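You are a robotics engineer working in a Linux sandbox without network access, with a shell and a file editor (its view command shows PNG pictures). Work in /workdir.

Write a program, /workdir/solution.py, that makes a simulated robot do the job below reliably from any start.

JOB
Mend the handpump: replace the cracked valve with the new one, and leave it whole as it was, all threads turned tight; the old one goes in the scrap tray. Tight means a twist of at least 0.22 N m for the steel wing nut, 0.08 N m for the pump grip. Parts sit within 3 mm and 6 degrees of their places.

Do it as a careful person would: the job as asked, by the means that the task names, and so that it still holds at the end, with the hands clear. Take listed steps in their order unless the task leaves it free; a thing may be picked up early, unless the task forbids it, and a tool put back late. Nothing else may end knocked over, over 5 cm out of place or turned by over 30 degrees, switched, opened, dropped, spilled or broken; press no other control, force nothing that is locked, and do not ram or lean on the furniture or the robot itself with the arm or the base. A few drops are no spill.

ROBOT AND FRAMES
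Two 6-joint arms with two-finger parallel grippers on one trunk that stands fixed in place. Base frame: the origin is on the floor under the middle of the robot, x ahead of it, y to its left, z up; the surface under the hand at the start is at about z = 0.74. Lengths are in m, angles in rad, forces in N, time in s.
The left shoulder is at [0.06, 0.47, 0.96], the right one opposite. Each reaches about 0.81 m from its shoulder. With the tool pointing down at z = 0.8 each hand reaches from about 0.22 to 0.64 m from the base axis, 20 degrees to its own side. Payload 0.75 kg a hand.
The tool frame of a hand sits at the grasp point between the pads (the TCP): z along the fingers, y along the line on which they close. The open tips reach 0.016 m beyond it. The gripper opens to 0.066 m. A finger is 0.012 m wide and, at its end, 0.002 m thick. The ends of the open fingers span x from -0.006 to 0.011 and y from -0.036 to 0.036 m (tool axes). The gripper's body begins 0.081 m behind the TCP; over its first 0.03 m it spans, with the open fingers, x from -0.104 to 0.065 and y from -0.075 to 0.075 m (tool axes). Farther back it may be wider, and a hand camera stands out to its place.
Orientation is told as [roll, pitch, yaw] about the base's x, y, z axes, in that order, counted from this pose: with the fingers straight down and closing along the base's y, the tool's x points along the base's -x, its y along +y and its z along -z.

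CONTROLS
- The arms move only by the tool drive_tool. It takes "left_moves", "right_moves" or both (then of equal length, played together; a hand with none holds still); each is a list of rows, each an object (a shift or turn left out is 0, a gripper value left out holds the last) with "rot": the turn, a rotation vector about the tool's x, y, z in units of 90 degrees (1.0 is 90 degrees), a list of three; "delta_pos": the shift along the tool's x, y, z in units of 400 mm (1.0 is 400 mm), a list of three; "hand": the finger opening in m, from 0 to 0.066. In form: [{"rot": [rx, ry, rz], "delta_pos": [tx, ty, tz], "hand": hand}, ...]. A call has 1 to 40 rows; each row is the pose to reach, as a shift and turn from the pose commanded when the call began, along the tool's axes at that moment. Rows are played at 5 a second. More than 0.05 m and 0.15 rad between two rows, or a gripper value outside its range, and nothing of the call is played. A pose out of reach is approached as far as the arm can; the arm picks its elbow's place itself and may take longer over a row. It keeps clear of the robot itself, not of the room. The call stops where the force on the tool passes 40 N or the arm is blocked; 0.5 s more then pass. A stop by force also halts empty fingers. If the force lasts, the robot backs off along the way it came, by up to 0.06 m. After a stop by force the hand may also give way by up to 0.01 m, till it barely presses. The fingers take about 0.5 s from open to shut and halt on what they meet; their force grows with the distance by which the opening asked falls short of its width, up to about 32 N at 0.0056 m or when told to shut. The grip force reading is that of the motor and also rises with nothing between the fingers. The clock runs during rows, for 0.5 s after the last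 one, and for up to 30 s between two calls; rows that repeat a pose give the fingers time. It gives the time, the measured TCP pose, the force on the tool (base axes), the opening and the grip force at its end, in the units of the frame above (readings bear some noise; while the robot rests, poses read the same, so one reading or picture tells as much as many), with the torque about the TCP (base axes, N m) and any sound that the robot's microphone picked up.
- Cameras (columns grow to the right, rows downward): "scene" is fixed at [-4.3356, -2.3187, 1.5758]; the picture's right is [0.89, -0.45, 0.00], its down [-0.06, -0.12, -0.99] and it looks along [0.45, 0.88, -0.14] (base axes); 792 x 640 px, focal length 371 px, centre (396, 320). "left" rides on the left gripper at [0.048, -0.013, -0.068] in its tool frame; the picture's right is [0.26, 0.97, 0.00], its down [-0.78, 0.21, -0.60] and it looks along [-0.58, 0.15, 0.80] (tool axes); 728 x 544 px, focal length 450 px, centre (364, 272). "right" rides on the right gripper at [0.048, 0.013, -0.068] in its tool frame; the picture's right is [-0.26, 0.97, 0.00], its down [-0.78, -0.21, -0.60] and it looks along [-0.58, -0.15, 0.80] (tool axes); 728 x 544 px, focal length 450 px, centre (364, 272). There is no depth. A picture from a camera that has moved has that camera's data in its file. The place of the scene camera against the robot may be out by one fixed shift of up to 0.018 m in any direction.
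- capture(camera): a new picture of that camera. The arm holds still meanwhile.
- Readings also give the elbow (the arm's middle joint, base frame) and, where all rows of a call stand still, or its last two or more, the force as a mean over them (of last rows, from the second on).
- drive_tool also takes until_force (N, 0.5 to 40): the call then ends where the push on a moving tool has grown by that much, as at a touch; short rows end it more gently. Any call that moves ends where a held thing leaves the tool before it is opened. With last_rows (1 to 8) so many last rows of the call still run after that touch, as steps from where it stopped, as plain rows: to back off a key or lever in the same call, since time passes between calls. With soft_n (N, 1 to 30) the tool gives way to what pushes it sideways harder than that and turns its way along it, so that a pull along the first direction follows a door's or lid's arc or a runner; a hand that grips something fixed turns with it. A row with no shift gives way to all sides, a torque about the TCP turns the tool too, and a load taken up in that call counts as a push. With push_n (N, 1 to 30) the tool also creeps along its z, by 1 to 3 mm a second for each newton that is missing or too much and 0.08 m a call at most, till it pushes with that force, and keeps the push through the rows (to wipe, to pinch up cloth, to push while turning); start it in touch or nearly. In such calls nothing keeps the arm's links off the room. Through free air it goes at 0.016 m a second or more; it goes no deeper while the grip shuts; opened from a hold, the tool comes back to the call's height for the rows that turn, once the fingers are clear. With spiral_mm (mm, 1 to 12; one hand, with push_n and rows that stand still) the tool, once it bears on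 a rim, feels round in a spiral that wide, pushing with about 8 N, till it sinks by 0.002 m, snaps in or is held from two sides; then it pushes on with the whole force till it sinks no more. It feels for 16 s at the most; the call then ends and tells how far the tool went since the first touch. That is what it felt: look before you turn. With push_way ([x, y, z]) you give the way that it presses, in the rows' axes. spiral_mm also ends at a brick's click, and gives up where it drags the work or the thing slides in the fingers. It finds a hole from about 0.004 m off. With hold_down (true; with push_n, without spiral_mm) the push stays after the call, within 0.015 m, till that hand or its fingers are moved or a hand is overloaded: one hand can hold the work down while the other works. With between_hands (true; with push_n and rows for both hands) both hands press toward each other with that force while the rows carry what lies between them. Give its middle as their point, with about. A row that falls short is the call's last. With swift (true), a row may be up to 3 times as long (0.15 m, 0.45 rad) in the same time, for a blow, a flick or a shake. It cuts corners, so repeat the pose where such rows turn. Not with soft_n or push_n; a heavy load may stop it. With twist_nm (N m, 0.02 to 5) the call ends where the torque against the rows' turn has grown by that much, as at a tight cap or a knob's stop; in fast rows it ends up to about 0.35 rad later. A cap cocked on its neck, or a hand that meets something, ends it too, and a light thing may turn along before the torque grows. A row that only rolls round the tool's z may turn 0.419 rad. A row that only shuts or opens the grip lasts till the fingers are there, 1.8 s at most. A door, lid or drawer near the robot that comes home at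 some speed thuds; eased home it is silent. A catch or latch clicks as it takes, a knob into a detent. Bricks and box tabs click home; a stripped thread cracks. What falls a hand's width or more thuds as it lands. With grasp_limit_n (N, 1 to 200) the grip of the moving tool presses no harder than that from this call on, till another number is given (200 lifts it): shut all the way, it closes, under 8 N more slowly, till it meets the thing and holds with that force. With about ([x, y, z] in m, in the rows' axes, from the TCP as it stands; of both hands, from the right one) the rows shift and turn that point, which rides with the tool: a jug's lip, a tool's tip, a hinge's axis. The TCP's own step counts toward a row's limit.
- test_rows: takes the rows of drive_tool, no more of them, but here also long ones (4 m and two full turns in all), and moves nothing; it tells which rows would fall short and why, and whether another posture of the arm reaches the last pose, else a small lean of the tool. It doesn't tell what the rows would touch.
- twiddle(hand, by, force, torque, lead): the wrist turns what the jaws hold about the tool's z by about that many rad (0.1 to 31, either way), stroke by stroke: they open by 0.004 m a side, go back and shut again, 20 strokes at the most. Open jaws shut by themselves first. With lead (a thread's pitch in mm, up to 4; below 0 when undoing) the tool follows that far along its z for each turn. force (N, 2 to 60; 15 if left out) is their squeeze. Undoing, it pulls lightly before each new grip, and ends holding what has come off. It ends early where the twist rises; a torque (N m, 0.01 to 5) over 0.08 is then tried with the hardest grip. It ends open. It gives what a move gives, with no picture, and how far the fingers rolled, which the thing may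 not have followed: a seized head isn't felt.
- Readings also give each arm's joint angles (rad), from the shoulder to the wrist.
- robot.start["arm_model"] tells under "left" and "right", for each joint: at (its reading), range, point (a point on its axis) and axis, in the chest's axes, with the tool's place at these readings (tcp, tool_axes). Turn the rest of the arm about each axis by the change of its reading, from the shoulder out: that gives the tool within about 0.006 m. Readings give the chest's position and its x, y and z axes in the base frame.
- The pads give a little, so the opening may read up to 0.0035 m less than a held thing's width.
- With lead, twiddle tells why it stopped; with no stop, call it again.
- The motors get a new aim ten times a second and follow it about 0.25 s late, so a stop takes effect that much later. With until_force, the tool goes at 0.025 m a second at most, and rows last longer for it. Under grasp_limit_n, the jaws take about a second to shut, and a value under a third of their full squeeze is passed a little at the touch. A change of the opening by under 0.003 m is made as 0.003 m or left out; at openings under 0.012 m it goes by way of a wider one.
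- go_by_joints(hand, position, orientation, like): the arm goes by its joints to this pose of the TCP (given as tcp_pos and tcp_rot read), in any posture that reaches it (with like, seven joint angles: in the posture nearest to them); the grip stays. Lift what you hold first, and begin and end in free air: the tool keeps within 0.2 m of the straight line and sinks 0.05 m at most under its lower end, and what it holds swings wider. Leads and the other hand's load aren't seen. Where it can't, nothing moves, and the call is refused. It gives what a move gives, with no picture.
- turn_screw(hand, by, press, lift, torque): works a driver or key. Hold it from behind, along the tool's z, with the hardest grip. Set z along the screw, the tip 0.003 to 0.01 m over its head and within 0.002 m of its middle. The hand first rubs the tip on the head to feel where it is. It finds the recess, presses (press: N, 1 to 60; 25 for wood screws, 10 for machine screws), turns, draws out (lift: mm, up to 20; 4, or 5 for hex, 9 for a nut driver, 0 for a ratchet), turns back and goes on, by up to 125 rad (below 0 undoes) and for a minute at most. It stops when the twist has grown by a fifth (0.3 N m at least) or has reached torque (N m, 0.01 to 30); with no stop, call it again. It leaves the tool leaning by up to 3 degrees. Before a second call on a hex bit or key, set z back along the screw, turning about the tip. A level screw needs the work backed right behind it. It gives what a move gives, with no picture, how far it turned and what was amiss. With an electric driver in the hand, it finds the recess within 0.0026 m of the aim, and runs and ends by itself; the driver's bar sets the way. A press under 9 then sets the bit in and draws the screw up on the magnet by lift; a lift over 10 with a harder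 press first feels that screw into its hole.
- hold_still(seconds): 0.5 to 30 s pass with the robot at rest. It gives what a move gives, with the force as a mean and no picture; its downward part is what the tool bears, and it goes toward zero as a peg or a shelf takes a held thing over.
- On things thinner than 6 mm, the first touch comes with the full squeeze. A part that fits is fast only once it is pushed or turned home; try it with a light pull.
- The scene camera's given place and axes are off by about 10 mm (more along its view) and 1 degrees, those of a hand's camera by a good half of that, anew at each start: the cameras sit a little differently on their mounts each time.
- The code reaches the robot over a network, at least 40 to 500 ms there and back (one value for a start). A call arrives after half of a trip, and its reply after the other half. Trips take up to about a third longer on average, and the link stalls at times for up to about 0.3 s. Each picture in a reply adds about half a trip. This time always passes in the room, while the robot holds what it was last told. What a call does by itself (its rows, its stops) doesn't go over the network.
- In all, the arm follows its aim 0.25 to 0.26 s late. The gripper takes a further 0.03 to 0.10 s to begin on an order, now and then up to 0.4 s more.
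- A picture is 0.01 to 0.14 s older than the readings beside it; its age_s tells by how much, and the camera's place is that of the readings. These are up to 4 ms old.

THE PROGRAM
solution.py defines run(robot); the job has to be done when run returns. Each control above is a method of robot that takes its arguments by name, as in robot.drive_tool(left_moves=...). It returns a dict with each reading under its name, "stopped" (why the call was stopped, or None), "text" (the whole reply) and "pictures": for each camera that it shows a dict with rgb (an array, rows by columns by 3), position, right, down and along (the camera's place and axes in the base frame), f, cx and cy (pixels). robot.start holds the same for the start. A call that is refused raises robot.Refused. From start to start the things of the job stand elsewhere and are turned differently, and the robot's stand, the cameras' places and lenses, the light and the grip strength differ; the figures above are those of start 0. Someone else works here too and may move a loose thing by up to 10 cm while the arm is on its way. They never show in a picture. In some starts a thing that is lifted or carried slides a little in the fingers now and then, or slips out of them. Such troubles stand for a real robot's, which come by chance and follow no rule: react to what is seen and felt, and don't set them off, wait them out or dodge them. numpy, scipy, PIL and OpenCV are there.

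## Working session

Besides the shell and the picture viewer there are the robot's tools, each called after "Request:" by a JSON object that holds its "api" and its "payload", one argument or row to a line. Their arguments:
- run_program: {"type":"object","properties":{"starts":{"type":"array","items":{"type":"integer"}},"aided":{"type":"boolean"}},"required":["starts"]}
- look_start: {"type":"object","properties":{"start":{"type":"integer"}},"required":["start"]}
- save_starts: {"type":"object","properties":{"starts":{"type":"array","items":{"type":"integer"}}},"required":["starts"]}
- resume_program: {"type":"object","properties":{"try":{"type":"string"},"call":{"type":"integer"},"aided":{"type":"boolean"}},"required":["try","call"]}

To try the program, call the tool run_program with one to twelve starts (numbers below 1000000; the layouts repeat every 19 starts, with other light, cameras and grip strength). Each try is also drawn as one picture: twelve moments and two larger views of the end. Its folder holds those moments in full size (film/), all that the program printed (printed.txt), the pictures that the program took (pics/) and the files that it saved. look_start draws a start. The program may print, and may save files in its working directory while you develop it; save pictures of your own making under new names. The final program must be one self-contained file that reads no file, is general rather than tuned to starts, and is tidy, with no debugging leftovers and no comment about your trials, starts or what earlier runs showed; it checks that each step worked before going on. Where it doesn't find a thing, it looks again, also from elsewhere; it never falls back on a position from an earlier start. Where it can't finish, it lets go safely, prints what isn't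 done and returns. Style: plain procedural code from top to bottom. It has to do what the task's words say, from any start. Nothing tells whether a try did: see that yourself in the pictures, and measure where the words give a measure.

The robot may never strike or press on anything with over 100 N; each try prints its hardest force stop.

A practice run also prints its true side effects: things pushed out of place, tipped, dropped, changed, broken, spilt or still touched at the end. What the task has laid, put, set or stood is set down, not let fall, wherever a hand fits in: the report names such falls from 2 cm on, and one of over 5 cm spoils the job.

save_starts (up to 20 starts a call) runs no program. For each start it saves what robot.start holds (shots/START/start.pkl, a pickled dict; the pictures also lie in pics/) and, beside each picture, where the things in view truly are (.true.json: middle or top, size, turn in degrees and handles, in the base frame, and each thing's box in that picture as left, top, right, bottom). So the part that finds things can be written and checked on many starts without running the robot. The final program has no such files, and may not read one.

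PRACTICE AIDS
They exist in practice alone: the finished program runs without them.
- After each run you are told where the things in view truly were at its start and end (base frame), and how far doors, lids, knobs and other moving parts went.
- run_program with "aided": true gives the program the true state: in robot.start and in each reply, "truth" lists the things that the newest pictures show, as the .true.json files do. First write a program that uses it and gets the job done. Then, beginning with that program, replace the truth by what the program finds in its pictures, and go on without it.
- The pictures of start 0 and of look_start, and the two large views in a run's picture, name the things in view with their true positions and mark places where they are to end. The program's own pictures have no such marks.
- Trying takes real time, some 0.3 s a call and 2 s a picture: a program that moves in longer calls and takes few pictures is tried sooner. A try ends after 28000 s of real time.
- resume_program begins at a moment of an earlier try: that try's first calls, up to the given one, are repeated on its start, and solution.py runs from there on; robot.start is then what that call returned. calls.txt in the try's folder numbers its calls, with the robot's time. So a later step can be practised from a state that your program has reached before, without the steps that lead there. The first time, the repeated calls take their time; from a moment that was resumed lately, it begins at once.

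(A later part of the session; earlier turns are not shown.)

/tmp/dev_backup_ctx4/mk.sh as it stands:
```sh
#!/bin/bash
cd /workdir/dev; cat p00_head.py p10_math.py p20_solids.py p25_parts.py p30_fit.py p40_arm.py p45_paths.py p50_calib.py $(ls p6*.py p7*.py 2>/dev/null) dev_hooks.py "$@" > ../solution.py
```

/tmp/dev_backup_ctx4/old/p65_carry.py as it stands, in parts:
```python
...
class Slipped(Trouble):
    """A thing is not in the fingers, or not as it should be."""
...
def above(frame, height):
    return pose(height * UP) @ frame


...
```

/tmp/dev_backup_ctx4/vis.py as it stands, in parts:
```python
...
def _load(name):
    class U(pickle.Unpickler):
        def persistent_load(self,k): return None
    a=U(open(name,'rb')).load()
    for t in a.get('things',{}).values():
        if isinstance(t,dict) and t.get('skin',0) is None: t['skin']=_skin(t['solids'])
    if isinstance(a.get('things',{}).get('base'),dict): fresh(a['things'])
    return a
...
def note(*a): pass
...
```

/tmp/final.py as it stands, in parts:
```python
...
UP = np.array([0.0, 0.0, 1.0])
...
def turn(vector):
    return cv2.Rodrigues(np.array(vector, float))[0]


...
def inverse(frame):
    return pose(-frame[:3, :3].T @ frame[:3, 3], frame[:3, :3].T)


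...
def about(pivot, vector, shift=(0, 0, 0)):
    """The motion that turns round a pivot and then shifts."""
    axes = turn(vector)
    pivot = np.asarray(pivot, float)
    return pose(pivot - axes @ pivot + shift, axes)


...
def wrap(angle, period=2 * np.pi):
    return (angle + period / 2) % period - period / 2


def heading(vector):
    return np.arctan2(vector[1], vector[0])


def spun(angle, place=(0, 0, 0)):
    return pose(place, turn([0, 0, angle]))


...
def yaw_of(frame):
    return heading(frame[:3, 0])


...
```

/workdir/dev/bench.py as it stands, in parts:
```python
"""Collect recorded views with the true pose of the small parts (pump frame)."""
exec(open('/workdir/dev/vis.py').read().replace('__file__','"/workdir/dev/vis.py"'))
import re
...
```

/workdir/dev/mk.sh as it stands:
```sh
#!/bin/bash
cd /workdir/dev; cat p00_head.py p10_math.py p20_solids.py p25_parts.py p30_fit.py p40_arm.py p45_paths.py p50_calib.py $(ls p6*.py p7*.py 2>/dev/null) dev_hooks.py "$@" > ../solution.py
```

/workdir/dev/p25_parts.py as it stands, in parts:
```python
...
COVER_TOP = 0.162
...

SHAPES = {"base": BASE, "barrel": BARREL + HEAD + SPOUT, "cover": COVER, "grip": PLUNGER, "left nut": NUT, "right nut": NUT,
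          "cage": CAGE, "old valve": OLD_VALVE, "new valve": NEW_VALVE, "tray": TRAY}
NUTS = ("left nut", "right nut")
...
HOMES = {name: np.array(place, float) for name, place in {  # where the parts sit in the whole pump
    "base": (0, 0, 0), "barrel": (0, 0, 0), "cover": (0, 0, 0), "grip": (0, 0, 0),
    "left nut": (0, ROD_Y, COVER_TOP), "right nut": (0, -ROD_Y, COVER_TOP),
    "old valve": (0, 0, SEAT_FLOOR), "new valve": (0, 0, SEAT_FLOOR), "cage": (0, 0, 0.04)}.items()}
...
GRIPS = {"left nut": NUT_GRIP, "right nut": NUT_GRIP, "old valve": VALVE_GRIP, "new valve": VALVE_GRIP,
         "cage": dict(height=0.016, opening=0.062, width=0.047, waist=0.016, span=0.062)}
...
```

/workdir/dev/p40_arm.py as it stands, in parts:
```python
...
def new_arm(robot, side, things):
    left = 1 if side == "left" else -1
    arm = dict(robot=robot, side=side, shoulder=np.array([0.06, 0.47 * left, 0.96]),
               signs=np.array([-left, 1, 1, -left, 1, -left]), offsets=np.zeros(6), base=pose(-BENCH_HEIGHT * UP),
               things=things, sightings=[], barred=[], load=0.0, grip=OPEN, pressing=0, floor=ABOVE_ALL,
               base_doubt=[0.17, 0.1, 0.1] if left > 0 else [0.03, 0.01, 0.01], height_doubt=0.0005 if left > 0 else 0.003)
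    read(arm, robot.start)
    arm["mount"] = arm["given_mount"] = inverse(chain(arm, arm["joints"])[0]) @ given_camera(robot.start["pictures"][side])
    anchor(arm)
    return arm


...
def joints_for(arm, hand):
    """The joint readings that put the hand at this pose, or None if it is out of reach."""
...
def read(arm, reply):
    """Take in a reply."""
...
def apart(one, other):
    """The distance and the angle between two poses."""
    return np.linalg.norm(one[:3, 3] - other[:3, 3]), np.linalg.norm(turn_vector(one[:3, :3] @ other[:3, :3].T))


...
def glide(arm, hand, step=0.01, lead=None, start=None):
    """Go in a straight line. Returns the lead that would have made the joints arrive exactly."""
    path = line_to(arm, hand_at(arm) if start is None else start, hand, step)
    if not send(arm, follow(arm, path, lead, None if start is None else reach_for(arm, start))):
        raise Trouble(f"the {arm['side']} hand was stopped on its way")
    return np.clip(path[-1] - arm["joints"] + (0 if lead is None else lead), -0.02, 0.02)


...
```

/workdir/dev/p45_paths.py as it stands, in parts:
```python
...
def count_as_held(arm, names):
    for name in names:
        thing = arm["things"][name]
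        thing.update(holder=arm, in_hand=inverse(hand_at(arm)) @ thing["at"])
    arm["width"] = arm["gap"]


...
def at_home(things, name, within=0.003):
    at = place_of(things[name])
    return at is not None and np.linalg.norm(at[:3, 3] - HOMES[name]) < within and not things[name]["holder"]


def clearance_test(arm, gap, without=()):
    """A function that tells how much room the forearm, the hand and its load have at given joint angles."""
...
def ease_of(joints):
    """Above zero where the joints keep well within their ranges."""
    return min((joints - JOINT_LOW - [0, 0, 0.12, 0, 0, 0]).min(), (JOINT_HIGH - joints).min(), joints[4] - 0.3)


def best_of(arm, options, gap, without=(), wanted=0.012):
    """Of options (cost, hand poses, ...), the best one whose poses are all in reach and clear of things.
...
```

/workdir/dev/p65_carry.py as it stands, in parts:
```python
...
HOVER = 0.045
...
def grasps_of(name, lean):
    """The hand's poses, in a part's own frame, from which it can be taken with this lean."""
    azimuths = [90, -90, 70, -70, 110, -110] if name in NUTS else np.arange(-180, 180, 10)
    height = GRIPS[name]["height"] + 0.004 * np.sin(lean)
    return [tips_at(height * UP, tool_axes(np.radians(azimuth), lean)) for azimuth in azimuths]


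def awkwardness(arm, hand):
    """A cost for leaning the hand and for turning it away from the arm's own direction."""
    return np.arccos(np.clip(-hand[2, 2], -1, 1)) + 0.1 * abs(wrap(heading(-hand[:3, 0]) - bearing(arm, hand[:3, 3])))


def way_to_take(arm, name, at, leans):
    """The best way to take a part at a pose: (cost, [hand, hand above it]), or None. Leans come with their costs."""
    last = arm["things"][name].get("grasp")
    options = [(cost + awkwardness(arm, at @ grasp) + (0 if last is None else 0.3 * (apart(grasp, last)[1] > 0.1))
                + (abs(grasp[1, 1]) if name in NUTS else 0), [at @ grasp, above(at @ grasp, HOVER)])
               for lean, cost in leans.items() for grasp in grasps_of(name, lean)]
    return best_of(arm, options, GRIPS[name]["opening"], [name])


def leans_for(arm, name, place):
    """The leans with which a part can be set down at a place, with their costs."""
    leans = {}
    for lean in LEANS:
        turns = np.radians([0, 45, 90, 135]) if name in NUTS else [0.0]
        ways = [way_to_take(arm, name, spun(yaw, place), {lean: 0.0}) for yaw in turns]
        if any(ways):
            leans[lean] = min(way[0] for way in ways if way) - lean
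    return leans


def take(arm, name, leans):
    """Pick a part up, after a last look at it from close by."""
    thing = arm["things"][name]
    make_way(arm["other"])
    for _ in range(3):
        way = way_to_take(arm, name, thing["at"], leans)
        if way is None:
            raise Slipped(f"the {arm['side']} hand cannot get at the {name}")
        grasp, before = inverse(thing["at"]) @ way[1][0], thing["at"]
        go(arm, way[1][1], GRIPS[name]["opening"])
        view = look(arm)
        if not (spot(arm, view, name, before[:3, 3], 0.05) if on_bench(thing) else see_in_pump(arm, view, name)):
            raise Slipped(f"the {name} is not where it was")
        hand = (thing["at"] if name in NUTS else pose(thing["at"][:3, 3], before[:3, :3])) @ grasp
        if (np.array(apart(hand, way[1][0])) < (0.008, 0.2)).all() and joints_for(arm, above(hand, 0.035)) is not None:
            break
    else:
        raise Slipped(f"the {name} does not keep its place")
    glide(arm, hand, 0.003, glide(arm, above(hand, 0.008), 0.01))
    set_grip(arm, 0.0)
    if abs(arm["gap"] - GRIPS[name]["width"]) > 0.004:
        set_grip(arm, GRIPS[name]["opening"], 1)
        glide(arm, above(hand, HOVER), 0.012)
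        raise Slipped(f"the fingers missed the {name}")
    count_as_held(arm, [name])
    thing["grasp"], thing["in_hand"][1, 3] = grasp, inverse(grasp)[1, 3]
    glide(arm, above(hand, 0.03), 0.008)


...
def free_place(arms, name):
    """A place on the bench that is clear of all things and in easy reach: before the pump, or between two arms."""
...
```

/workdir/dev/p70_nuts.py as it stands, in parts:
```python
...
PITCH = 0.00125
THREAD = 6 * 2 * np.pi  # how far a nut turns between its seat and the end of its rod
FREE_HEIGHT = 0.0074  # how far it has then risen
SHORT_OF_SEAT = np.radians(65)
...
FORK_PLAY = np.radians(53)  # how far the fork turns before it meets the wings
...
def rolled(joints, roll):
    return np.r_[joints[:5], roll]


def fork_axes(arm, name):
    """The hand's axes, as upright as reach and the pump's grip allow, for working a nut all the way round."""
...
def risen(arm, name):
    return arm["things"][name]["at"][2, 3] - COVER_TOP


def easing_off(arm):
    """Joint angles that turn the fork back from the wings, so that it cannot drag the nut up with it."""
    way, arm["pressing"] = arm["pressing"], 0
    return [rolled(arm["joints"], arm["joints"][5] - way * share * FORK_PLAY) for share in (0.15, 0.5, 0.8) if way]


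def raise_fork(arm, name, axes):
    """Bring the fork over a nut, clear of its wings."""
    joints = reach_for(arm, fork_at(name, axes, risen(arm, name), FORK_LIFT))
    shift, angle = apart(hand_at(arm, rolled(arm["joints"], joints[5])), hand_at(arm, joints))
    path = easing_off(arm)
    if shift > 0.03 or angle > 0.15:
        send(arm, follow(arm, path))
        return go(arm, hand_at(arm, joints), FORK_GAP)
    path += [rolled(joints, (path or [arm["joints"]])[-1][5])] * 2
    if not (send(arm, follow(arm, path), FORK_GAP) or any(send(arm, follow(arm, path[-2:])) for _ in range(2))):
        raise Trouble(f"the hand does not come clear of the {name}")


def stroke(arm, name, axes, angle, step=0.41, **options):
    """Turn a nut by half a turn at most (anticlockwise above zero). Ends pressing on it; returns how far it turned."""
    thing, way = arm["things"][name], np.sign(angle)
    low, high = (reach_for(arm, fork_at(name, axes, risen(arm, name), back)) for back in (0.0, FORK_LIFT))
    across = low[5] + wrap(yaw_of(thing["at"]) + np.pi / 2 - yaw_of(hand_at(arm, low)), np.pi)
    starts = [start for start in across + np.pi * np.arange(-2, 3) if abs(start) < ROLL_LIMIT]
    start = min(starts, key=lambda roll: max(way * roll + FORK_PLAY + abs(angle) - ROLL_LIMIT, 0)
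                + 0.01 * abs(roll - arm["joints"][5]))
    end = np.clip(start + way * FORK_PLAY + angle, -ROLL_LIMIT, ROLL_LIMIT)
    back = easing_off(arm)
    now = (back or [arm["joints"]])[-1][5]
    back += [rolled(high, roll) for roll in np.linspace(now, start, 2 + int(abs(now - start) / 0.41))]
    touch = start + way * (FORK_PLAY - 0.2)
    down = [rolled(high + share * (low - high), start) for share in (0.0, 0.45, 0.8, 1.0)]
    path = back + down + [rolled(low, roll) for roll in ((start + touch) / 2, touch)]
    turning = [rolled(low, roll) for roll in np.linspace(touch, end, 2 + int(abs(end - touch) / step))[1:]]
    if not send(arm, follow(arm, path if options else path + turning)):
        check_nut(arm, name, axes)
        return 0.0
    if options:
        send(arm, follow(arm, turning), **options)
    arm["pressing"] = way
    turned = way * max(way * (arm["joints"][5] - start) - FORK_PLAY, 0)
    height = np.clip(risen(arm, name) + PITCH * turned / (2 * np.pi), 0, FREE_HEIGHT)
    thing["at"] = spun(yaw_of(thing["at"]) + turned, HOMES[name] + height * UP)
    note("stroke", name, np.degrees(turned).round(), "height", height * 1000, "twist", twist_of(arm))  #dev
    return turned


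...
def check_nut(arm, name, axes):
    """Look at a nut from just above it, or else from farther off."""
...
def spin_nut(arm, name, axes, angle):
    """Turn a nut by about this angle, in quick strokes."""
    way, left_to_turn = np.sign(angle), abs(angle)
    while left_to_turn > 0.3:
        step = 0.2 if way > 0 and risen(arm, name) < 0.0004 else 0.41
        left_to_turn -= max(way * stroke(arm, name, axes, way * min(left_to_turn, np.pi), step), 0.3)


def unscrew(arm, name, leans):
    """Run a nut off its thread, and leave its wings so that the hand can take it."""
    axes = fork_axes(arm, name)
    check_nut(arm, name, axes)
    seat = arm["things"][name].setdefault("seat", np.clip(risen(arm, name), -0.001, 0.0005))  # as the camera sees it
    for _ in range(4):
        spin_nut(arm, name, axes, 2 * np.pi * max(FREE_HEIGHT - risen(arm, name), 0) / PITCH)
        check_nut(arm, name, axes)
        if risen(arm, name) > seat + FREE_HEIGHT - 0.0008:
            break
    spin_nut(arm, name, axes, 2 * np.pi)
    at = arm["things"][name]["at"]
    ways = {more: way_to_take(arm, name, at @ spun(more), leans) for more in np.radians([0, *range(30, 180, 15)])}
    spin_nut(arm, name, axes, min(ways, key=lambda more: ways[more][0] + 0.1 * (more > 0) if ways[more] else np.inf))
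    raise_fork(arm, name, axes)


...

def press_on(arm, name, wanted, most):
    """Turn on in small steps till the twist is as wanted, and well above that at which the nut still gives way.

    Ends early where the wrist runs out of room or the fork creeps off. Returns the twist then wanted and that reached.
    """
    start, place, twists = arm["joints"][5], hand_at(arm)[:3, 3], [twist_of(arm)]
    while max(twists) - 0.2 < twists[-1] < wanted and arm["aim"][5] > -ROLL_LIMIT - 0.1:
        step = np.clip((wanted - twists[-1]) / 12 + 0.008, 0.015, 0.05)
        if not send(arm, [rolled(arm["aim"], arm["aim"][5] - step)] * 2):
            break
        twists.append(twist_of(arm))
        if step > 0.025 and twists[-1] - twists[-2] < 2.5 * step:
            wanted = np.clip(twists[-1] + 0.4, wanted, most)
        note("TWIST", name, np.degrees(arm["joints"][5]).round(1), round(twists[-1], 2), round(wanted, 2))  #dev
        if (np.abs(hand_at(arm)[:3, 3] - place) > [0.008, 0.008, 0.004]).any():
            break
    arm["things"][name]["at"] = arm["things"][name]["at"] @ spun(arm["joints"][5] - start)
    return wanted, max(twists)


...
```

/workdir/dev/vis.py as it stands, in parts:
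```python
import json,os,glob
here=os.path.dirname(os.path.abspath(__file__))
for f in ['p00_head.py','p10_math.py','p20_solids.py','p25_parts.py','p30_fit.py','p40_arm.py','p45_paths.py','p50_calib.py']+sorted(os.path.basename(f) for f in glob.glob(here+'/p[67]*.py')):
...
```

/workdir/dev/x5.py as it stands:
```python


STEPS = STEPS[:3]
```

```bash
cd /workdir; sed -n 44,82p dev/p25_parts.py
cat > /tmp/ed1.py <<'EOF'
import sys; sys.path.insert(0,'/workdir/dev'); from sub import *
cut('p65_carry.py','def way_to_take(','def leans_for(','''def lifted_off(arm, name, at):
    """A part's pose as it leaves its place. A nut is twisted off its rod, lest the end of the thread hold it back."""
    on_rod = name in NUTS and at_home(arm["things"], name, 0.012) and at[2, 3] > COVER_TOP
    return above(at, 0.005) @ spun(0.42 if on_rod else 0.0)


def way_to_take(arm, name, at, leans):
    """The best way to take a part at a pose: (cost, [hand, hand above it, ...]), or None. Leans come with their costs."""
    last, off = arm["things"][name].get("grasp"), lifted_off(arm, name, at)
    options = [(cost + awkwardness(arm, at @ grasp) + (0 if last is None else 0.3 * (apart(grasp, last)[1] > 0.1))
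                + (abs(grasp[1, 1]) if name in NUTS else 0),
                [at @ grasp, above(at @ grasp, HOVER), off @ grasp, above(off @ grasp, 0.025)])
               for lean, cost in leans.items() for grasp in grasps_of(name, lean)]
    return best_of(arm, options, GRIPS[name]["opening"], [name])


''')
sub('p65_carry.py','''    count_as_held(arm, [name])
    thing["grasp"], thing["in_hand"][1, 3] = grasp, inverse(grasp)[1, 3]
    glide(arm, above(hand, 0.03), 0.008)
''','''    off = lifted_off(arm, name, hand @ inverse(grasp)) @ grasp
    count_as_held(arm, [name])
    thing["grasp"], thing["in_hand"][1, 3] = grasp, inverse(grasp)[1, 3]
    if apart(off, hand)[1] > 0.1:
        glide(arm, off, 0.005)
    glide(arm, above(off, 0.025), 0.008)
''')
sub('p70_nuts.py','for share in (0.15, 0.5, 0.8) if way]','for share in (0.15, 0.3) if way]')
cut('p70_nuts.py','def unscrew(','def press_on(','''def spin_and_count(arm, name, axes, angle):
    """Turn a nut, and see by its wings how far it has truly gone."""
    thing = arm["things"][name]
    before = yaw_of(thing["at"])
    spin_nut(arm, name, axes, angle)
    check_nut(arm, name, axes)
    thing["to_seat"] += angle + wrap(yaw_of(thing["at"]) - before - angle, np.pi)


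def seen_to_seat(arm, name):
    """How far a nut has to turn to reach its seat, to judge by its height. That is good to about half a turn."""
    return 2 * np.pi * (risen(arm, name) - arm["things"][name]["seat"]) / PITCH


def unscrew(arm, name, leans):
    """Run a nut off its thread, and leave its wings so that the hand can take it."""
    axes, thing = fork_axes(arm, name), arm["things"][name]
    check_nut(arm, name, axes)
    thing.setdefault("seat", np.clip(risen(arm, name), -0.001, 0.0005))  # as the camera sees it
    thing.setdefault("to_seat", 0.0)
    for _ in range(4):
        if seen_to_seat(arm, name) < thing["to_seat"] - 2.5 * np.pi:  # it has not come up as counted
            thing["to_seat"] = seen_to_seat(arm, name)
        if thing["to_seat"] < THREAD - np.pi / 2:
            spin_and_count(arm, name, axes, THREAD - thing["to_seat"])
    ways = {more: way_to_take(arm, name, thing["at"] @ spun(more), leans)
            for more in np.radians(np.arange(45, 225, 15)) + max(THREAD - thing["to_seat"], 0)}
    note("unscrewed", name, np.degrees([thing["to_seat"] - THREAD, seen_to_seat(arm, name) - THREAD]), {round(np.degrees(m)): round(w[0], 2) for m, w in ways.items() if w})  #dev
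    spin_nut(arm, name, axes, min(ways, key=lambda more: ways[more][0] if ways[more] else np.inf))
    raise_fork(arm, name, axes)


def run_down(arm, name):
    """Screw a nut down in quick strokes till it is just short of its seat."""
    axes, thing = fork_axes(arm, name), arm["things"][name]
    check_nut(arm, name, axes)
    for _ in range(6):
        if seen_to_seat(arm, name) > thing["to_seat"] + 6 * np.pi:  # it has turned without following its thread
            thing["to_seat"] = min(seen_to_seat(arm, name) - 2 * np.pi, THREAD)
        angle = thing["to_seat"] - SHORT_OF_SEAT
        note("to seat", name, np.degrees(thing["to_seat"]).round(), np.degrees(seen_to_seat(arm, name)).round())  #dev
        if angle < 0.35:
            return
        spin_and_count(arm, name, axes, -angle if angle < 3 * np.pi else -np.pi * np.floor(angle / np.pi - 1.5))
    raise Slipped(f"the {name} does not run down its thread")


''')
EOF
python /tmp/ed1.py; ls runs/044_start100/state*.pkl | head -3
cat > /tmp/t1.py <<'EOF'
exec(open('/workdir/dev/vis.py').read().replace('__file__','"/workdir/dev/vis.py"'))
import time
for s in (100,101,102,103,104,105,109,110):
    for st,name in ((1,'left nut'),(2,'right nut')):
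        f=f'/workdir/runs/044_start{s}/state{st:02d}.pkl'
        if not os.path.exists(f): continue
        a=_load(f); T=a['things']; T[name]['at']=spun(0,HOMES[name]+FREE_HEIGHT*UP)
        t0=time.time()
        leans=leans_for(a,name,free_place([a],name))
        ways={m:way_to_take(a,name,T[name]['at']@spun(np.radians(m)),leans) for m in range(45,225,15)}
        t1=time.time()-t0
        lo=lifted_off
        lifted_off=lambda arm,name,at: at
        w0={m:way_to_take(a,name,T[name]['at']@spun(np.radians(m)),leans) for m in range(45,225,15)}
        lifted_off=lo
        print(s,s%19,name,'y',round(-a['base'][0,3],2),round(t1,1),'\n  new',{m:round(float(w[0]),2) for m,w in ways.items() if w},'\n  old',{m:round(float(w[0]),2) for m,w in w0.items() if w})
EOF
python /tmp/t1.py
```

```text
]

# The loose parts have their origin in the middle of their underside. A nut's wings lie along y.
WING_PLANE = pose(axes=np.array([[0.0, 0, 1], [1, 0, 0], [0, 1, 0]]))
WING = np.array([(0.007, 0.0011), (0.019, 0.0051), (0.0213, 0.0175), (0.0191, 0.0206), (0.0111, 0.02), (0.0069, 0.0105)])
NUT = [post(0, 0, 0.0115, 0.0089, "chrome", edges=CREASES), post(0, 0.011, 0.0116, 0.0043, "black"),
       prism(WING, -0.002, 0.002, "chrome", WING_PLANE, CREASES),
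       prism(WING[::-1] * [-1, 1], -0.002, 0.002, "chrome", WING_PLANE, CREASES)]
STEM = post(0, 0.0056, 0.0218, 0.0069, "brass", edges=CREASES)
OLD_VALVE = [post(0, 0, 0.0036, 0.0203, "black"), post(0, 0.0048, 0.0056, 0.0119, "brass"), STEM]
NEW_VALVE = [post(0, 0, 0.0036, 0.0203, "leather"), post(0, 0.0036, 0.0056, 0.0119, "brass"), STEM]
CAGE = [post(0, 0, 0.005, 0.0195, "brass", edges=HIDES), post(0, 0.005, 0.009, 0.024, "brass"),
        post(0, 0.009, 0.025, 0.02, "brass", edges=HIDES), post(0, 0.025, 0.0272, 0.024, "brass"),
        post(0, 0.0272, 0.029, 0.0222, "brass", edges=CREASES)]
RIM = np.array([(0.065, -0.042), (0.065, 0.042), (0.058, 0.049), (-0.058, 0.049),
                (-0.065, 0.042), (-0.065, -0.042), (-0.058, -0.049), (0.058, -0.049)])
TRAY_FLOOR = 0.004
TRAY = [prism(0.97 * RIM, 0, TRAY_FLOOR, "steel", edges=HIDES)] + [  # the outside of its walls mirrors the bench
    wall for a, b in zip(RIM, np.roll(RIM, -1, axis=0))
    for wall in (prism([a, b, 0.96 * b, 0.96 * a], TRAY_FLOOR, 0.029, "steel"),
                 prism([1.005 * a, 1.005 * b, 0.97 * b, 0.97 * a], 0, 0.0285, "wood", edges=HIDES))]

SHAPES = {"base": BASE, "barrel": BARREL + HEAD + SPOUT, "cover": COVER, "grip": PLUNGER, "left nut": NUT, "right nut": NUT,
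          "cage": CAGE, "old valve": OLD_VALVE, "new valve": NEW_VALVE, "tray": TRAY}
NUTS = ("left nut", "right nut")
STACKED = ("barrel", "cover", "grip")
HOMES = {name: np.array(place, float) for name, place in {  # where the parts sit in the whole pump
    "base": (0, 0, 0), "barrel": (0, 0, 0), "cover": (0, 0, 0), "grip": (0, 0, 0),
    "left nut": (0, ROD_Y, COVER_TOP), "right nut": (0, -ROD_Y, COVER_TOP),
    "old valve": (0, 0, SEAT_FLOOR), "new valve": (0, 0, SEAT_FLOOR), "cage": (0, 0, 0.04)}.items()}
# The fingertips' height, and the gap before and after; then the height and the gap for taking a part that has fallen over.
NUT_GRIP = dict(height=0.0035, opening=0.03, width=0.0163, waist=0.013, span=0.054)
VALVE_GRIP = dict(height=0.01, opening=0.028, width=0.0126, waist=0.002, span=0.054)
GRIPS = {"left nut": NUT_GRIP, "right nut": NUT_GRIP, "old valve": VALVE_GRIP, "new valve": VALVE_GRIP,
         "cage": dict(height=0.016, opening=0.062, width=0.047, waist=0.016, span=0.062)}

FINGER_END = 0.0165
TIPS = np.array([0.003, 0.0, FINGER_END])

runs/044_start100/state01.pkl
runs/044_start100/state02.pkl
runs/044_start100/state03.pkl
100 5 left nut y 0.5 2.4 
  new {45: 0.41, 60: 0.53, 75: 0.45, 90: 0.33, 105: 0.5, 120: 0.52, 135: 0.37, 150: 0.38, 165: 0.37, 180: 0.35, 195: 0.35, 210: 0.43} 
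  old {45: 0.41, 60: 0.53, 75: 0.43, 90: 0.26, 105: 0.5, 120: 0.52, 135: 0.37, 150: 0.37, 165: 0.35, 180: 0.33, 195: 0.3, 210: 0.41}
100 5 right nut y 0.5 2.6 
  new {45: 0.21, 60: 0.38, 75: 0.4, 90: 0.47, 105: 0.44, 120: 0.56, 135: 0.36, 150: 0.32, 165: 0.29, 180: 0.27, 195: 0.24, 210: 0.27} 
  old {45: 0.2, 60: 0.38, 75: 0.4, 90: 0.22, 105: 0.44, 120: 0.56, 135: 0.36, 150: 0.3, 165: 0.27, 180: 0.25, 195: 0.22, 210: 0.2}
101 6 left nut y 0.5 2.4 
  new {45: 0.34, 60: 0.47, 75: 0.4, 90: 0.35, 105: 0.51, 120: 0.54, 135: 0.39, 150: 0.4, 165: 0.37, 180: 0.35, 195: 0.35, 210: 0.36} 
  old {45: 0.34, 60: 0.47, 75: 0.38, 90: 0.28, 105: 0.51, 120: 0.54, 135: 0.39, 150: 0.38, 165: 0.35, 180: 0.33, 195: 0.3, 210: 0.36}
101 6 right nut y 0.5 4.0 
  new {45: 0.88, 60: 0.91, 75: 1.05, 90: 1.02, 105: 1.24, 120: 1.33, 150: 1.48, 165: 1.26, 180: 0.93, 195: 1.16, 210: 0.93} 
  old {45: 0.88, 60: 0.91, 75: 1.01, 90: 0.93, 105: 0.71, 120: 0.98, 135: 1.18, 150: 1.48, 165: 1.16, 180: 0.68, 195: 1.16, 210: 0.93}
102 7 left nut y 0.5 2.3 
  new {45: 0.33, 60: 0.48, 75: 0.41, 90: 0.36, 105: 0.52, 120: 0.55, 135: 0.39, 150: 0.41, 165: 0.36, 180: 0.34, 195: 0.34, 210: 0.35} 
  old {45: 0.33, 60: 0.48, 75: 0.39, 90: 0.29, 105: 0.52, 120: 0.55, 135: 0.39, 150: 0.39, 165: 0.35, 180: 0.32, 195: 0.29, 210: 0.35}
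102 7 right nut y 0.5 3.2 
  new {90: 1.99, 105: 2.2, 165: 1.96, 180: 1.74} 
  old {60: 1.82, 75: 1.42, 90: 1.29, 105: 1.1, 120: 1.41, 165: 1.96, 180: 1.53}
103 8 left nut y 0.48 2.2 
  new {45: 0.41, 60: 0.54, 75: 0.47, 90: 0.28, 105: 0.45, 120: 0.47, 135: 0.32, 150: 0.34, 165: 0.3, 180: 0.28, 195: 0.28, 210: 0.43} 
  old {45: 0.41, 60: 0.54, 75: 0.45, 90: 0.21, 105: 0.45, 120: 0.47, 135: 0.32, 150: 0.32, 165: 0.29, 180: 0.26, 195: 0.23, 210: 0.34}
103 8 right nut y 0.48 2.8 
  new {45: 0.83, 60: 0.85, 75: 0.88, 90: 0.74, 105: 0.95, 120: 1.11, 135: 1.96, 150: 1.14, 165: 0.95, 180: 0.64, 195: 0.56, 210: 0.84} 
  old {45: 0.83, 60: 0.85, 75: 0.88, 90: 0.66, 105: 0.74, 120: 0.91, 135: 1.11, 150: 1.14, 165: 0.95, 180: 0.64, 195: 0.56, 210: 0.84}
104 9 left nut y 0.49 2.3 
  new {45: 0.34, 60: 0.48, 75: 0.41, 90: 0.36, 105: 0.52, 120: 0.55, 135: 0.39, 150: 0.41, 165: 0.36, 180: 0.34, 195: 0.34, 210: 0.36} 
  old {45: 0.34, 60: 0.48, 75: 0.39, 90: 0.29, 105: 0.52, 120: 0.55, 135: 0.39, 150: 0.39, 165: 0.34, 180: 0.32, 195: 0.29, 210: 0.36}
104 9 right nut y 0.49 3.5 
  new {45: 1.32, 60: 1.69, 75: 1.83, 90: 1.68, 105: 2.15, 165: 1.91, 180: 1.52, 195: 1.72, 210: 1.39} 
  old {45: 1.32, 60: 1.4, 75: 1.39, 90: 1.11, 105: 1.18, 120: 1.35, 135: 1.8, 165: 1.91, 180: 1.31, 195: 1.72, 210: 1.39}
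105 10 left nut y 0.49 2.3 
  new {45: 0.34, 60: 0.48, 75: 0.41, 90: 0.29, 105: 0.46, 120: 0.48, 135: 0.33, 150: 0.35, 165: 0.3, 180: 0.28, 195: 0.28, 210: 0.36} 
  old {45: 0.34, 60: 0.48, 75: 0.39, 90: 0.22, 105: 0.46, 120: 0.48, 135: 0.33, 150: 0.33, 165: 0.28, 180: 0.26, 195: 0.23, 210: 0.34}
105 10 right nut y 0.49 3.1 
  new {45: 1.43, 60: 1.79, 75: 1.92, 90: 1.65, 105: 2.13, 165: 1.94, 180: 1.56, 195: 1.82, 210: 1.5} 
  old {45: 1.43, 60: 1.5, 75: 1.41, 90: 1.14, 105: 1.12, 120: 1.34, 135: 1.75, 165: 1.94, 180: 1.35, 195: 1.82, 210: 1.5}
109 14 left nut y 0.5 2.2 
  new {45: 0.33, 60: 0.48, 75: 0.41, 90: 0.36, 105: 0.52, 120: 0.55, 135: 0.39, 150: 0.41, 165: 0.36, 180: 0.34, 195: 0.34, 210: 0.35} 
  old {45: 0.33, 60: 0.48, 75: 0.39, 90: 0.29, 105: 0.52, 120: 0.55, 135: 0.39, 150: 0.39, 165: 0.35, 180: 0.32, 195: 0.29, 210: 0.35}
109 14 right nut y 0.5 3.3 
  new {45: 1.48, 60: 1.85, 90: 1.93, 105: 2.17, 165: 1.92, 180: 1.66, 195: 1.89, 210: 1.87} 
  old {45: 1.48, 60: 1.85, 75: 1.5, 90: 1.21, 105: 1.12, 120: 1.43, 135: 2.11, 165: 1.92, 180: 1.44, 195: 1.89, 210: 1.83}
110 15 left nut y 0.49 2.2 
  new {45: 0.34, 60: 0.48, 75: 0.41, 90: 0.36, 105: 0.52, 120: 0.55, 135: 0.39, 150: 0.41, 165: 0.36, 180: 0.34, 195: 0.34, 210: 0.36} 
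  old {45: 0.34, 60: 0.48, 75: 0.39, 90: 0.29, 105: 0.52, 120: 0.55, 135: 0.39, 150: 0.39, 165: 0.34, 180: 0.32, 195: 0.29, 210: 0.36}
110 15 right nut y 0.49 3.3 
  new {45: 1.35, 60: 1.54, 75: 1.8, 90: 1.56, 105: 2.01, 165: 1.97, 180: 1.57, 195: 1.42, 210: 1.38} 
  old {45: 1.35, 60: 1.39, 75: 1.3, 90: 1.17, 105: 1.07, 120: 1.36, 135: 1.61, 165: 1.97, 180: 1.36, 195: 1.42, 210: 1.38}
```

```bash
cd /workdir; cat > /tmp/t2.py <<'EOF'
exec(open('/workdir/dev/vis.py').read().replace('__file__','"/workdir/dev/vis.py"'))
lifted_off=lambda arm,name,at: at
for s in (101,102,104,109):
    for st,name in ((2,'right nut'),):
        f=f'/workdir/runs/044_start{s}/state{st:02d}.pkl'
        a=_load(f); T=a['things']; T[name]['at']=spun(0,HOMES[name]+FREE_HEIGHT*UP)
        leans=leans_for(a,name,free_place([a],name))
        room=clearance_test(a,0.0163,[name]); room0=clearance_test(a,0.03,[name])
        for m in (45,60,75,90,105,120,180):
            w=way_to_take(a,name,T[name]['at']@spun(np.radians(m)),leans)
            if not w: continue
            hand=w[1][0]; out=[]
            for ang in (0,0.15,0.25,0.35,0.42):
                off=about(HOMES[name],ang*UP,0.005*UP)@hand
                js=[joints_for(a,h) for h in (off,above(off,0.025))]
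                out.append(None if any(j is None for j in js) else (round(1000*min(room(j) for j in js),1),round(float(min(ease_of(j) for j in js)),2)))
            print(s,m,round(float(w[0]),2),'lean',round(np.degrees(np.arccos(-hand[2,2]))),'az',round(np.degrees(heading(hand[:3,2]))),round(1000*room0(joints_for(a,hand)),1),[tuple(map(float,o)) if o else o for o in out])
EOF
python /tmp/t2.py
```

```text
101 45 0.88 lean 7 az -45 6.3 [(4.4, 0.15), (4.4, 0.15), (4.2, 0.15), (4.2, 0.14), (4.3, 0.13)]
101 60 0.91 lean 7 az -30 6.3 [(4.2, 0.15), (4.3, 0.13), (4.2, 0.12), (4.2, 0.1), (4.3, 0.08)]
101 75 1.01 lean 14 az 5 9.3 [(4.3, 0.29), (4.5, 0.22), (4.6, 0.16), (4.5, 0.09), (4.4, 0.04)]
101 90 0.93 lean 14 az 0 6.5 [(4.5, 0.33), (4.4, 0.26), (4.5, 0.21), (4.6, 0.16), (4.5, 0.11)]
101 105 0.71 lean 14 az 15 9.4 [(4.5, 0.21), (4.5, 0.11), (4.4, 0.03), (4.3, -0.09), None]
101 120 0.98 lean 14 az 10 9.6 [(4.4, 0.25), (4.5, 0.17), (4.5, 0.1), (4.4, 0.02), (4.4, -0.06)]
101 180 0.68 lean 14 az -90 9.2 [(4.4, 0.27), (4.4, 0.33), (4.4, 0.36), (4.4, 0.39), (4.5, 0.41)]
102 60 1.82 lean 21 az -10 2.1 [(4.5, 0.25), (4.4, 0.15), (4.4, 0.06), (4.5, -0.09), None]
102 75 1.42 lean 28 az 5 8.0 [(4.4, 0.28), (4.6, 0.11), (4.8, -0.09), None, None]
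102 90 1.29 lean 21 az 0 6.3 [(4.5, 0.13), (4.5, -0.04), None, None, None]
102 105 1.1 lean 35 az 15 8.7 [(4.5, 0.24), (4.6, -0.05), None, None, None]
102 120 1.41 lean 28 az 10 8.8 [(4.5, 0.19), (4.8, -0.06), None, None, None]
102 180 1.53 lean 21 az -90 4.3 [(4.5, 0.11), (3.4, 0.23), (3.4, 0.28), (2.5, 0.32), (2.7, 0.35)]
104 45 1.32 lean 14 az -45 2.4 [(4.3, 0.18), (4.4, 0.17), (4.4, 0.16), (4.5, 0.13), (4.6, 0.11)]
104 60 1.4 lean 14 az -30 2.6 [(4.4, 0.15), (4.5, 0.11), (4.5, 0.07), (4.4, 0.02), (4.4, -0.03)]
104 75 1.39 lean 21 az 5 8.7 [(4.4, 0.15), (4.6, -0.03), None, None, None]
104 90 1.11 lean 21 az 0 6.3 [(4.5, 0.22), (4.5, 0.09), (4.6, -0.05), None, None]
104 105 1.18 lean 28 az 15 8.4 [(4.7, 0.16), None, None, None, None]
104 120 1.35 lean 28 az 10 8.8 [(4.5, 0.26), (4.8, 0.07), None, None, None]
104 180 1.31 lean 21 az -90 4.3 [(4.5, 0.23), (3.4, 0.32), (3.4, 0.36), (2.5, 0.4), (2.7, 0.42)]
109 45 1.48 lean 14 az -45 2.4 [(4.3, 0.12), (4.4, 0.11), (4.4, 0.1), (4.5, 0.07), (4.6, 0.04)]
109 60 1.85 lean 14 az -50 2.4 [(4.4, 0.12), (4.4, 0.12), (4.4, 0.11), (4.4, 0.09), (4.5, 0.08)]
109 75 1.5 lean 28 az 5 8.0 [(4.4, 0.32), (4.6, 0.16), (4.8, -0.01), None, None]
109 90 1.21 lean 21 az 0 6.3 [(4.5, 0.18), (4.5, 0.03), None, None, None]
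109 105 1.12 lean 35 az 15 8.7 [(4.5, 0.28), (4.6, 0.02), None, None, None]
109 120 1.43 lean 35 az 10 9.0 [(4.3, 0.38), (4.7, 0.19), (4.5, -0.02), None, None]
109 180 1.44 lean 21 az -90 4.3 [(4.5, 0.16), (3.4, 0.27), (3.4, 0.32), (2.5, 0.36), (2.7, 0.38)]
```

```bash
cd /workdir; cp dev/old/ctx_a/p65_carry.py dev/p65_carry.py
cat > /tmp/ed2.py <<'EOF'
import sys; sys.path.insert(0,'/workdir/dev'); from sub import *
cut('p70_nuts.py','def easing_off(','def raise_fork(','''def easing_off(arm):
    """Joint angles that take the fork's twist off a nut, if it has just screwed one down."""
    pressing, arm["pressing"] = arm["pressing"], False
    return [rolled(arm["joints"], arm["joints"][5] + share * FORK_PLAY) for share in (0.15, 0.5, 0.8) if pressing]


''')
sub('p70_nuts.py','    arm["pressing"] = way\n','    arm["pressing"] = way < 0\n')
sub('p40_arm.py','pressing=0,','pressing=False,')
cut('p70_nuts.py','def unscrew(','def run_down(','''def unscrew(arm, name, leans):
    """Run a nut nearly to the end of its thread. A last stroke frees it, and leaves its wings so that the hand can take it."""
    axes, thing = fork_axes(arm, name), arm["things"][name]
    check_nut(arm, name, axes)
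    thing.setdefault("seat", np.clip(risen(arm, name), -0.001, 0.0005))  # as the camera sees it
    thing.setdefault("to_seat", 0.0)
    for _ in range(4):
        if seen_to_seat(arm, name) < thing["to_seat"] - 2.5 * np.pi:  # it has not come up as counted
            thing["to_seat"] = seen_to_seat(arm, name)
        if thing["to_seat"] < THREAD - 2.0:
            spin_and_count(arm, name, axes, THREAD - 1.0 - thing["to_seat"])
    ways = {angle: way_to_take(arm, name, thing["at"] @ spun(angle), leans)
            for angle in max(THREAD - thing["to_seat"], 0) + np.radians(np.arange(75, 255, 15))}
    note("unscrewed", name, np.degrees([thing["to_seat"] - THREAD, seen_to_seat(arm, name) - THREAD]), {round(np.degrees(m)): round(float(w[0]), 2) for m, w in ways.items() if w})  #dev
    spin_nut(arm, name, axes, min(ways, key=lambda angle: ways[angle][0] + 0.05 * angle if ways[angle] else np.inf))
    raise_fork(arm, name, axes)


''')
EOF
python /tmp/ed2.py; bash dev/mk.sh x5.py; python -c "import ast;ast.parse(open('solution.py').read())"
```

```text
(no output)
```

Request:
{"api": "run_program", "payload": {
  "starts": [301,304,305,102,311,104,109,101],
  "aided": true
}}

```text
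start 301: the program ran to its end; ended at 343 s after 113 calls; force stops 0; side effects: none; picture: runs/055_start301/film.png
truly, at the start (base frame, m): new valve middle [0.395, -0.109, 0.751], turned -18.0 degrees; pump barrel middle [0.49, 0.1, 0.82], turned -90.0 degrees; pump plunger middle [0.49, 0.1, 0.875], turned -90.0 degrees; spout head middle [0.467, 0.1, 0.875], turned -90.0 degrees; pump cover middle [0.49, 0.1, 0.903], turned -90.0 degrees; steel wing nut middle [0.49, 0.16, 0.913], turned -90.0 degrees; steel wing nut middle [0.49, 0.04, 0.913], turned -90.0 degrees; pump grip middle [0.49, 0.1, 0.948], turned -90.0 degrees; scrap top [0.544, -0.11, 0.744], turned -128.0 degrees; scrap tray middle [0.544, -0.11, 0.755], turned -128.0 degrees
truly, at the end (base frame, m): new valve middle [0.395, -0.109, 0.751], turned -18.0 degrees; pump barrel middle [0.49, 0.1, 0.82], turned -90.0 degrees; spout head middle [0.467, 0.1, 0.875], turned -90.0 degrees; pump cover middle [0.49, 0.1, 0.903], turned -89.0 degrees; steel wing nut middle [0.325, 0.17, 0.751], turned -61.0 degrees; steel wing nut middle [0.296, 0.107, 0.751], turned -1.0 degrees; pump grip middle [0.49, 0.1, 0.948], turned -90.0 degrees
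The pump is mended.

start 304: the program ran to its end; ended at 409 s after 121 calls; force stops 0; side effects: none; picture: runs/055_start304/film.png
truly, at the start (base frame, m): new valve middle [0.357, -0.06, 0.751], turned -46.0 degrees; pump barrel middle [0.49, 0.1, 0.82], turned -90.0 degrees; pump plunger middle [0.49, 0.1, 0.875], turned -90.0 degrees; spout head middle [0.467, 0.1, 0.875], turned -90.0 degrees; pump cover middle [0.49, 0.1, 0.903], turned -90.0 degrees; steel wing nut middle [0.49, 0.16, 0.913], turned -90.0 degrees; steel wing nut middle [0.49, 0.04, 0.913], turned -90.0 degrees; pump grip middle [0.49, 0.1, 0.948], turned -90.0 degrees; scrap top [0.63, -0.2, 0.744], turned -90.0 degrees
truly, at the end (base frame, m): new valve middle [0.357, -0.06, 0.751], turned -46.0 degrees; pump barrel middle [0.49, 0.1, 0.82], turned -90.0 degrees; spout head middle [0.467, 0.1, 0.875], turned -89.0 degrees; steel wing nut middle [0.326, 0.171, 0.751], turned -61.0 degrees; steel wing nut middle [0.316, 0.099, 0.751], turned -20.0 degrees
The pump is mended.

start 305: the program ran to its end; ended at 360 s after 108 calls; force stops 0; side effects: none; picture: runs/055_start305/film.png
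truly, at the start (base frame, m): new valve middle [0.37, 0.132, 0.751], turned -93.0 degrees; pump barrel middle [0.49, 0.1, 0.82], turned -90.0 degrees; spout head middle [0.467, 0.1, 0.875], turned -90.0 degrees; pump cover middle [0.49, 0.1, 0.903], turned -90.0 degrees; steel wing nut middle [0.49, 0.16, 0.913], turned -90.0 degrees; steel wing nut middle [0.49, 0.04, 0.913], turned -90.0 degrees; pump grip middle [0.49, 0.1, 0.948], turned -90.0 degrees; scrap top [0.507, -0.151, 0.744], turned 131.0 degrees; scrap tray middle [0.507, -0.151, 0.755], turned 131.0 degrees
truly, at the end (base frame, m): new valve middle [0.37, 0.132, 0.751], turned -93.0 degrees; pump barrel middle [0.49, 0.1, 0.82], turned -90.0 degrees; spout head middle [0.467, 0.1, 0.875], turned -90.0 degrees; pump cover middle [0.49, 0.099, 0.903], turned -90.0 degrees; steel wing nut middle [0.309, 0.168, 0.751], turned -50.0 degrees; steel wing nut middle [0.328, 0.238, 0.751], turned -80.0 degrees; pump grip middle [0.49, 0.1, 0.948], turned -90.0 degrees; scrap top [0.507, -0.151, 0.744], turned 131.0 degrees
the left hand has lost what it held
The pump is mended.

start 102: the program ran to its end; ended at 411 s after 122 calls; force stops 0; side effects: none; picture: runs/055_start102/film.png
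truly, at the start (base frame, m): new valve middle [0.392, -0.097, 0.751], turned -113.0 degrees; pump barrel middle [0.49, 0.1, 0.82], turned -90.0 degrees; pump plunger middle [0.49, 0.1, 0.875], turned -90.0 degrees; spout head middle [0.467, 0.1, 0.875], turned -90.0 degrees; pump cover middle [0.49, 0.1, 0.903], turned -90.0 degrees; steel wing nut middle [0.49, 0.16, 0.913], turned -90.0 degrees; steel wing nut middle [0.49, 0.04, 0.913], turned -90.0 degrees; pump grip middle [0.49, 0.1, 0.948], turned -90.0 degrees; scrap top [0.63, -0.2, 0.744], turned -90.0 degrees
truly, at the end (base frame, m): new valve middle [0.392, -0.097, 0.751], turned -113.0 degrees; pump barrel middle [0.49, 0.1, 0.82], turned -89.0 degrees; spout head middle [0.467, 0.1, 0.875], turned -89.0 degrees; steel wing nut middle [0.326, 0.171, 0.751], turned -60.0 degrees; steel wing nut middle [0.295, 0.108, 0.751], turned -78.0 degrees; scrap top [0.63, -0.2, 0.744], turned -90.0 degrees
The pump is mended.

start 311: the program ran to its end; ended at 384 s after 123 calls; force stops 0; side effects: none; picture: runs/055_start311/film.png
truly, at the start (base frame, m): new valve middle [0.392, -0.097, 0.751], turned -113.0 degrees; pump barrel middle [0.49, 0.1, 0.82], turned -90.0 degrees; spout head middle [0.467, 0.1, 0.875], turned -90.0 degrees; pump cover middle [0.49, 0.1, 0.903], turned -90.0 degrees; steel wing nut middle [0.49, 0.16, 0.913], turned -90.0 degrees; steel wing nut middle [0.49, 0.04, 0.913], turned -90.0 degrees; pump grip middle [0.49, 0.1, 0.948], turned -90.0 degrees; scrap top [0.63, -0.2, 0.744], turned -90.0 degrees
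truly, at the end (base frame, m): new valve middle [0.392, -0.097, 0.751], turned -113.0 degrees; pump barrel middle [0.49, 0.1, 0.82], turned -90.0 degrees; spout head middle [0.467, 0.1, 0.875], turned -90.0 degrees; pump cover middle [0.49, 0.099, 0.903], turned -89.0 degrees; steel wing nut middle [0.325, 0.169, 0.751], turned -60.0 degrees; steel wing nut middle [0.295, 0.111, 0.751], turned -70.0 degrees; pump grip middle [0.49, 0.1, 0.948], turned -90.0 degrees; scrap top [0.63, -0.2, 0.744], turned -90.0 degrees
The pump is mended.

start 104: the program ran to its end; ended at 343 s after 111 calls; force stops 0; side effects: none; picture: runs/055_start104/film.png
truly, at the start (base frame, m): new valve middle [0.377, -0.053, 0.751], turned 2.0 degrees; spout head middle [0.467, 0.1, 0.875], turned -90.0 degrees; pump cover middle [0.49, 0.1, 0.903], turned -90.0 degrees; steel wing nut middle [0.49, 0.04, 0.913], turned -90.0 degrees; scrap top [0.63, -0.2, 0.744], turned -90.0 degrees
truly, at the end (base frame, m): new valve middle [0.377, -0.053, 0.751], turned 2.0 degrees; pump barrel middle [0.49, 0.1, 0.82], turned -90.0 degrees; spout head middle [0.467, 0.1, 0.875], turned -90.0 degrees; steel wing nut middle [0.326, 0.169, 0.751], turned -60.0 degrees; steel wing nut middle [0.309, 0.236, 0.751], turned -80.0 degrees
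The pump is mended.

start 109: the program ran to its end; ended at 390 s after 120 calls; force stops 0; side effects: none; picture: runs/055_start109/film.png
truly, at the start (base frame, m): new valve middle [0.434, -0.052, 0.751], turned 81.0 degrees; pump barrel middle [0.49, 0.1, 0.82], turned -90.0 degrees; spout head middle [0.467, 0.1, 0.875], turned -90.0 degrees; pump cover middle [0.49, 0.1, 0.903], turned -90.0 degrees; steel wing nut middle [0.49, 0.16, 0.913], turned -90.0 degrees; steel wing nut middle [0.49, 0.04, 0.913], turned -90.0 degrees; pump grip middle [0.49, 0.1, 0.948], turned -90.0 degrees; scrap top [0.63, -0.2, 0.744], turned -90.0 degrees
truly, at the end (base frame, m): new valve middle [0.434, -0.052, 0.751], turned 81.0 degrees; pump barrel middle [0.49, 0.1, 0.82], turned -90.0 degrees; spout head middle [0.467, 0.1, 0.875], turned -89.0 degrees; pump cover middle [0.49, 0.099, 0.903], turned -89.0 degrees; steel wing nut middle [0.297, 0.111, 0.751], turned -93.0 degrees; pump grip middle [0.49, 0.1, 0.948], turned -90.0 degrees; scrap top [0.63, -0.2, 0.744], turned -90.0 degrees
The pump is mended.

start 101: the program ran to its end; ended at 360 s after 112 calls; force stops 0; side effects: none; picture: runs/055_start101/film.png
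truly, at the start (base frame, m): new valve middle [0.567, -0.004, 0.751], turned -68.0 degrees; pump barrel middle [0.49, 0.15, 0.82], turned -90.0 degrees; spout head middle [0.467, 0.15, 0.875], turned -90.0 degrees; pump cover middle [0.49, 0.15, 0.903], turned -90.0 degrees; steel wing nut middle [0.49, 0.21, 0.913], turned -90.0 degrees; steel wing nut middle [0.49, 0.09, 0.913], turned -90.0 degrees; pump grip middle [0.49, 0.15, 0.948], turned -90.0 degrees; scrap top [0.63, -0.15, 0.744], turned -90.0 degrees
truly, at the end (base frame, m): new valve middle [0.567, -0.004, 0.751], turned -68.0 degrees; pump barrel middle [0.49, 0.15, 0.82], turned -90.0 degrees; spout head middle [0.467, 0.15, 0.875], turned -90.0 degrees; steel wing nut middle [0.325, 0.22, 0.751], turned -60.0 degrees; steel wing nut middle [0.294, 0.16, 0.751], turned -70.0 degrees
The pump is mended.
```

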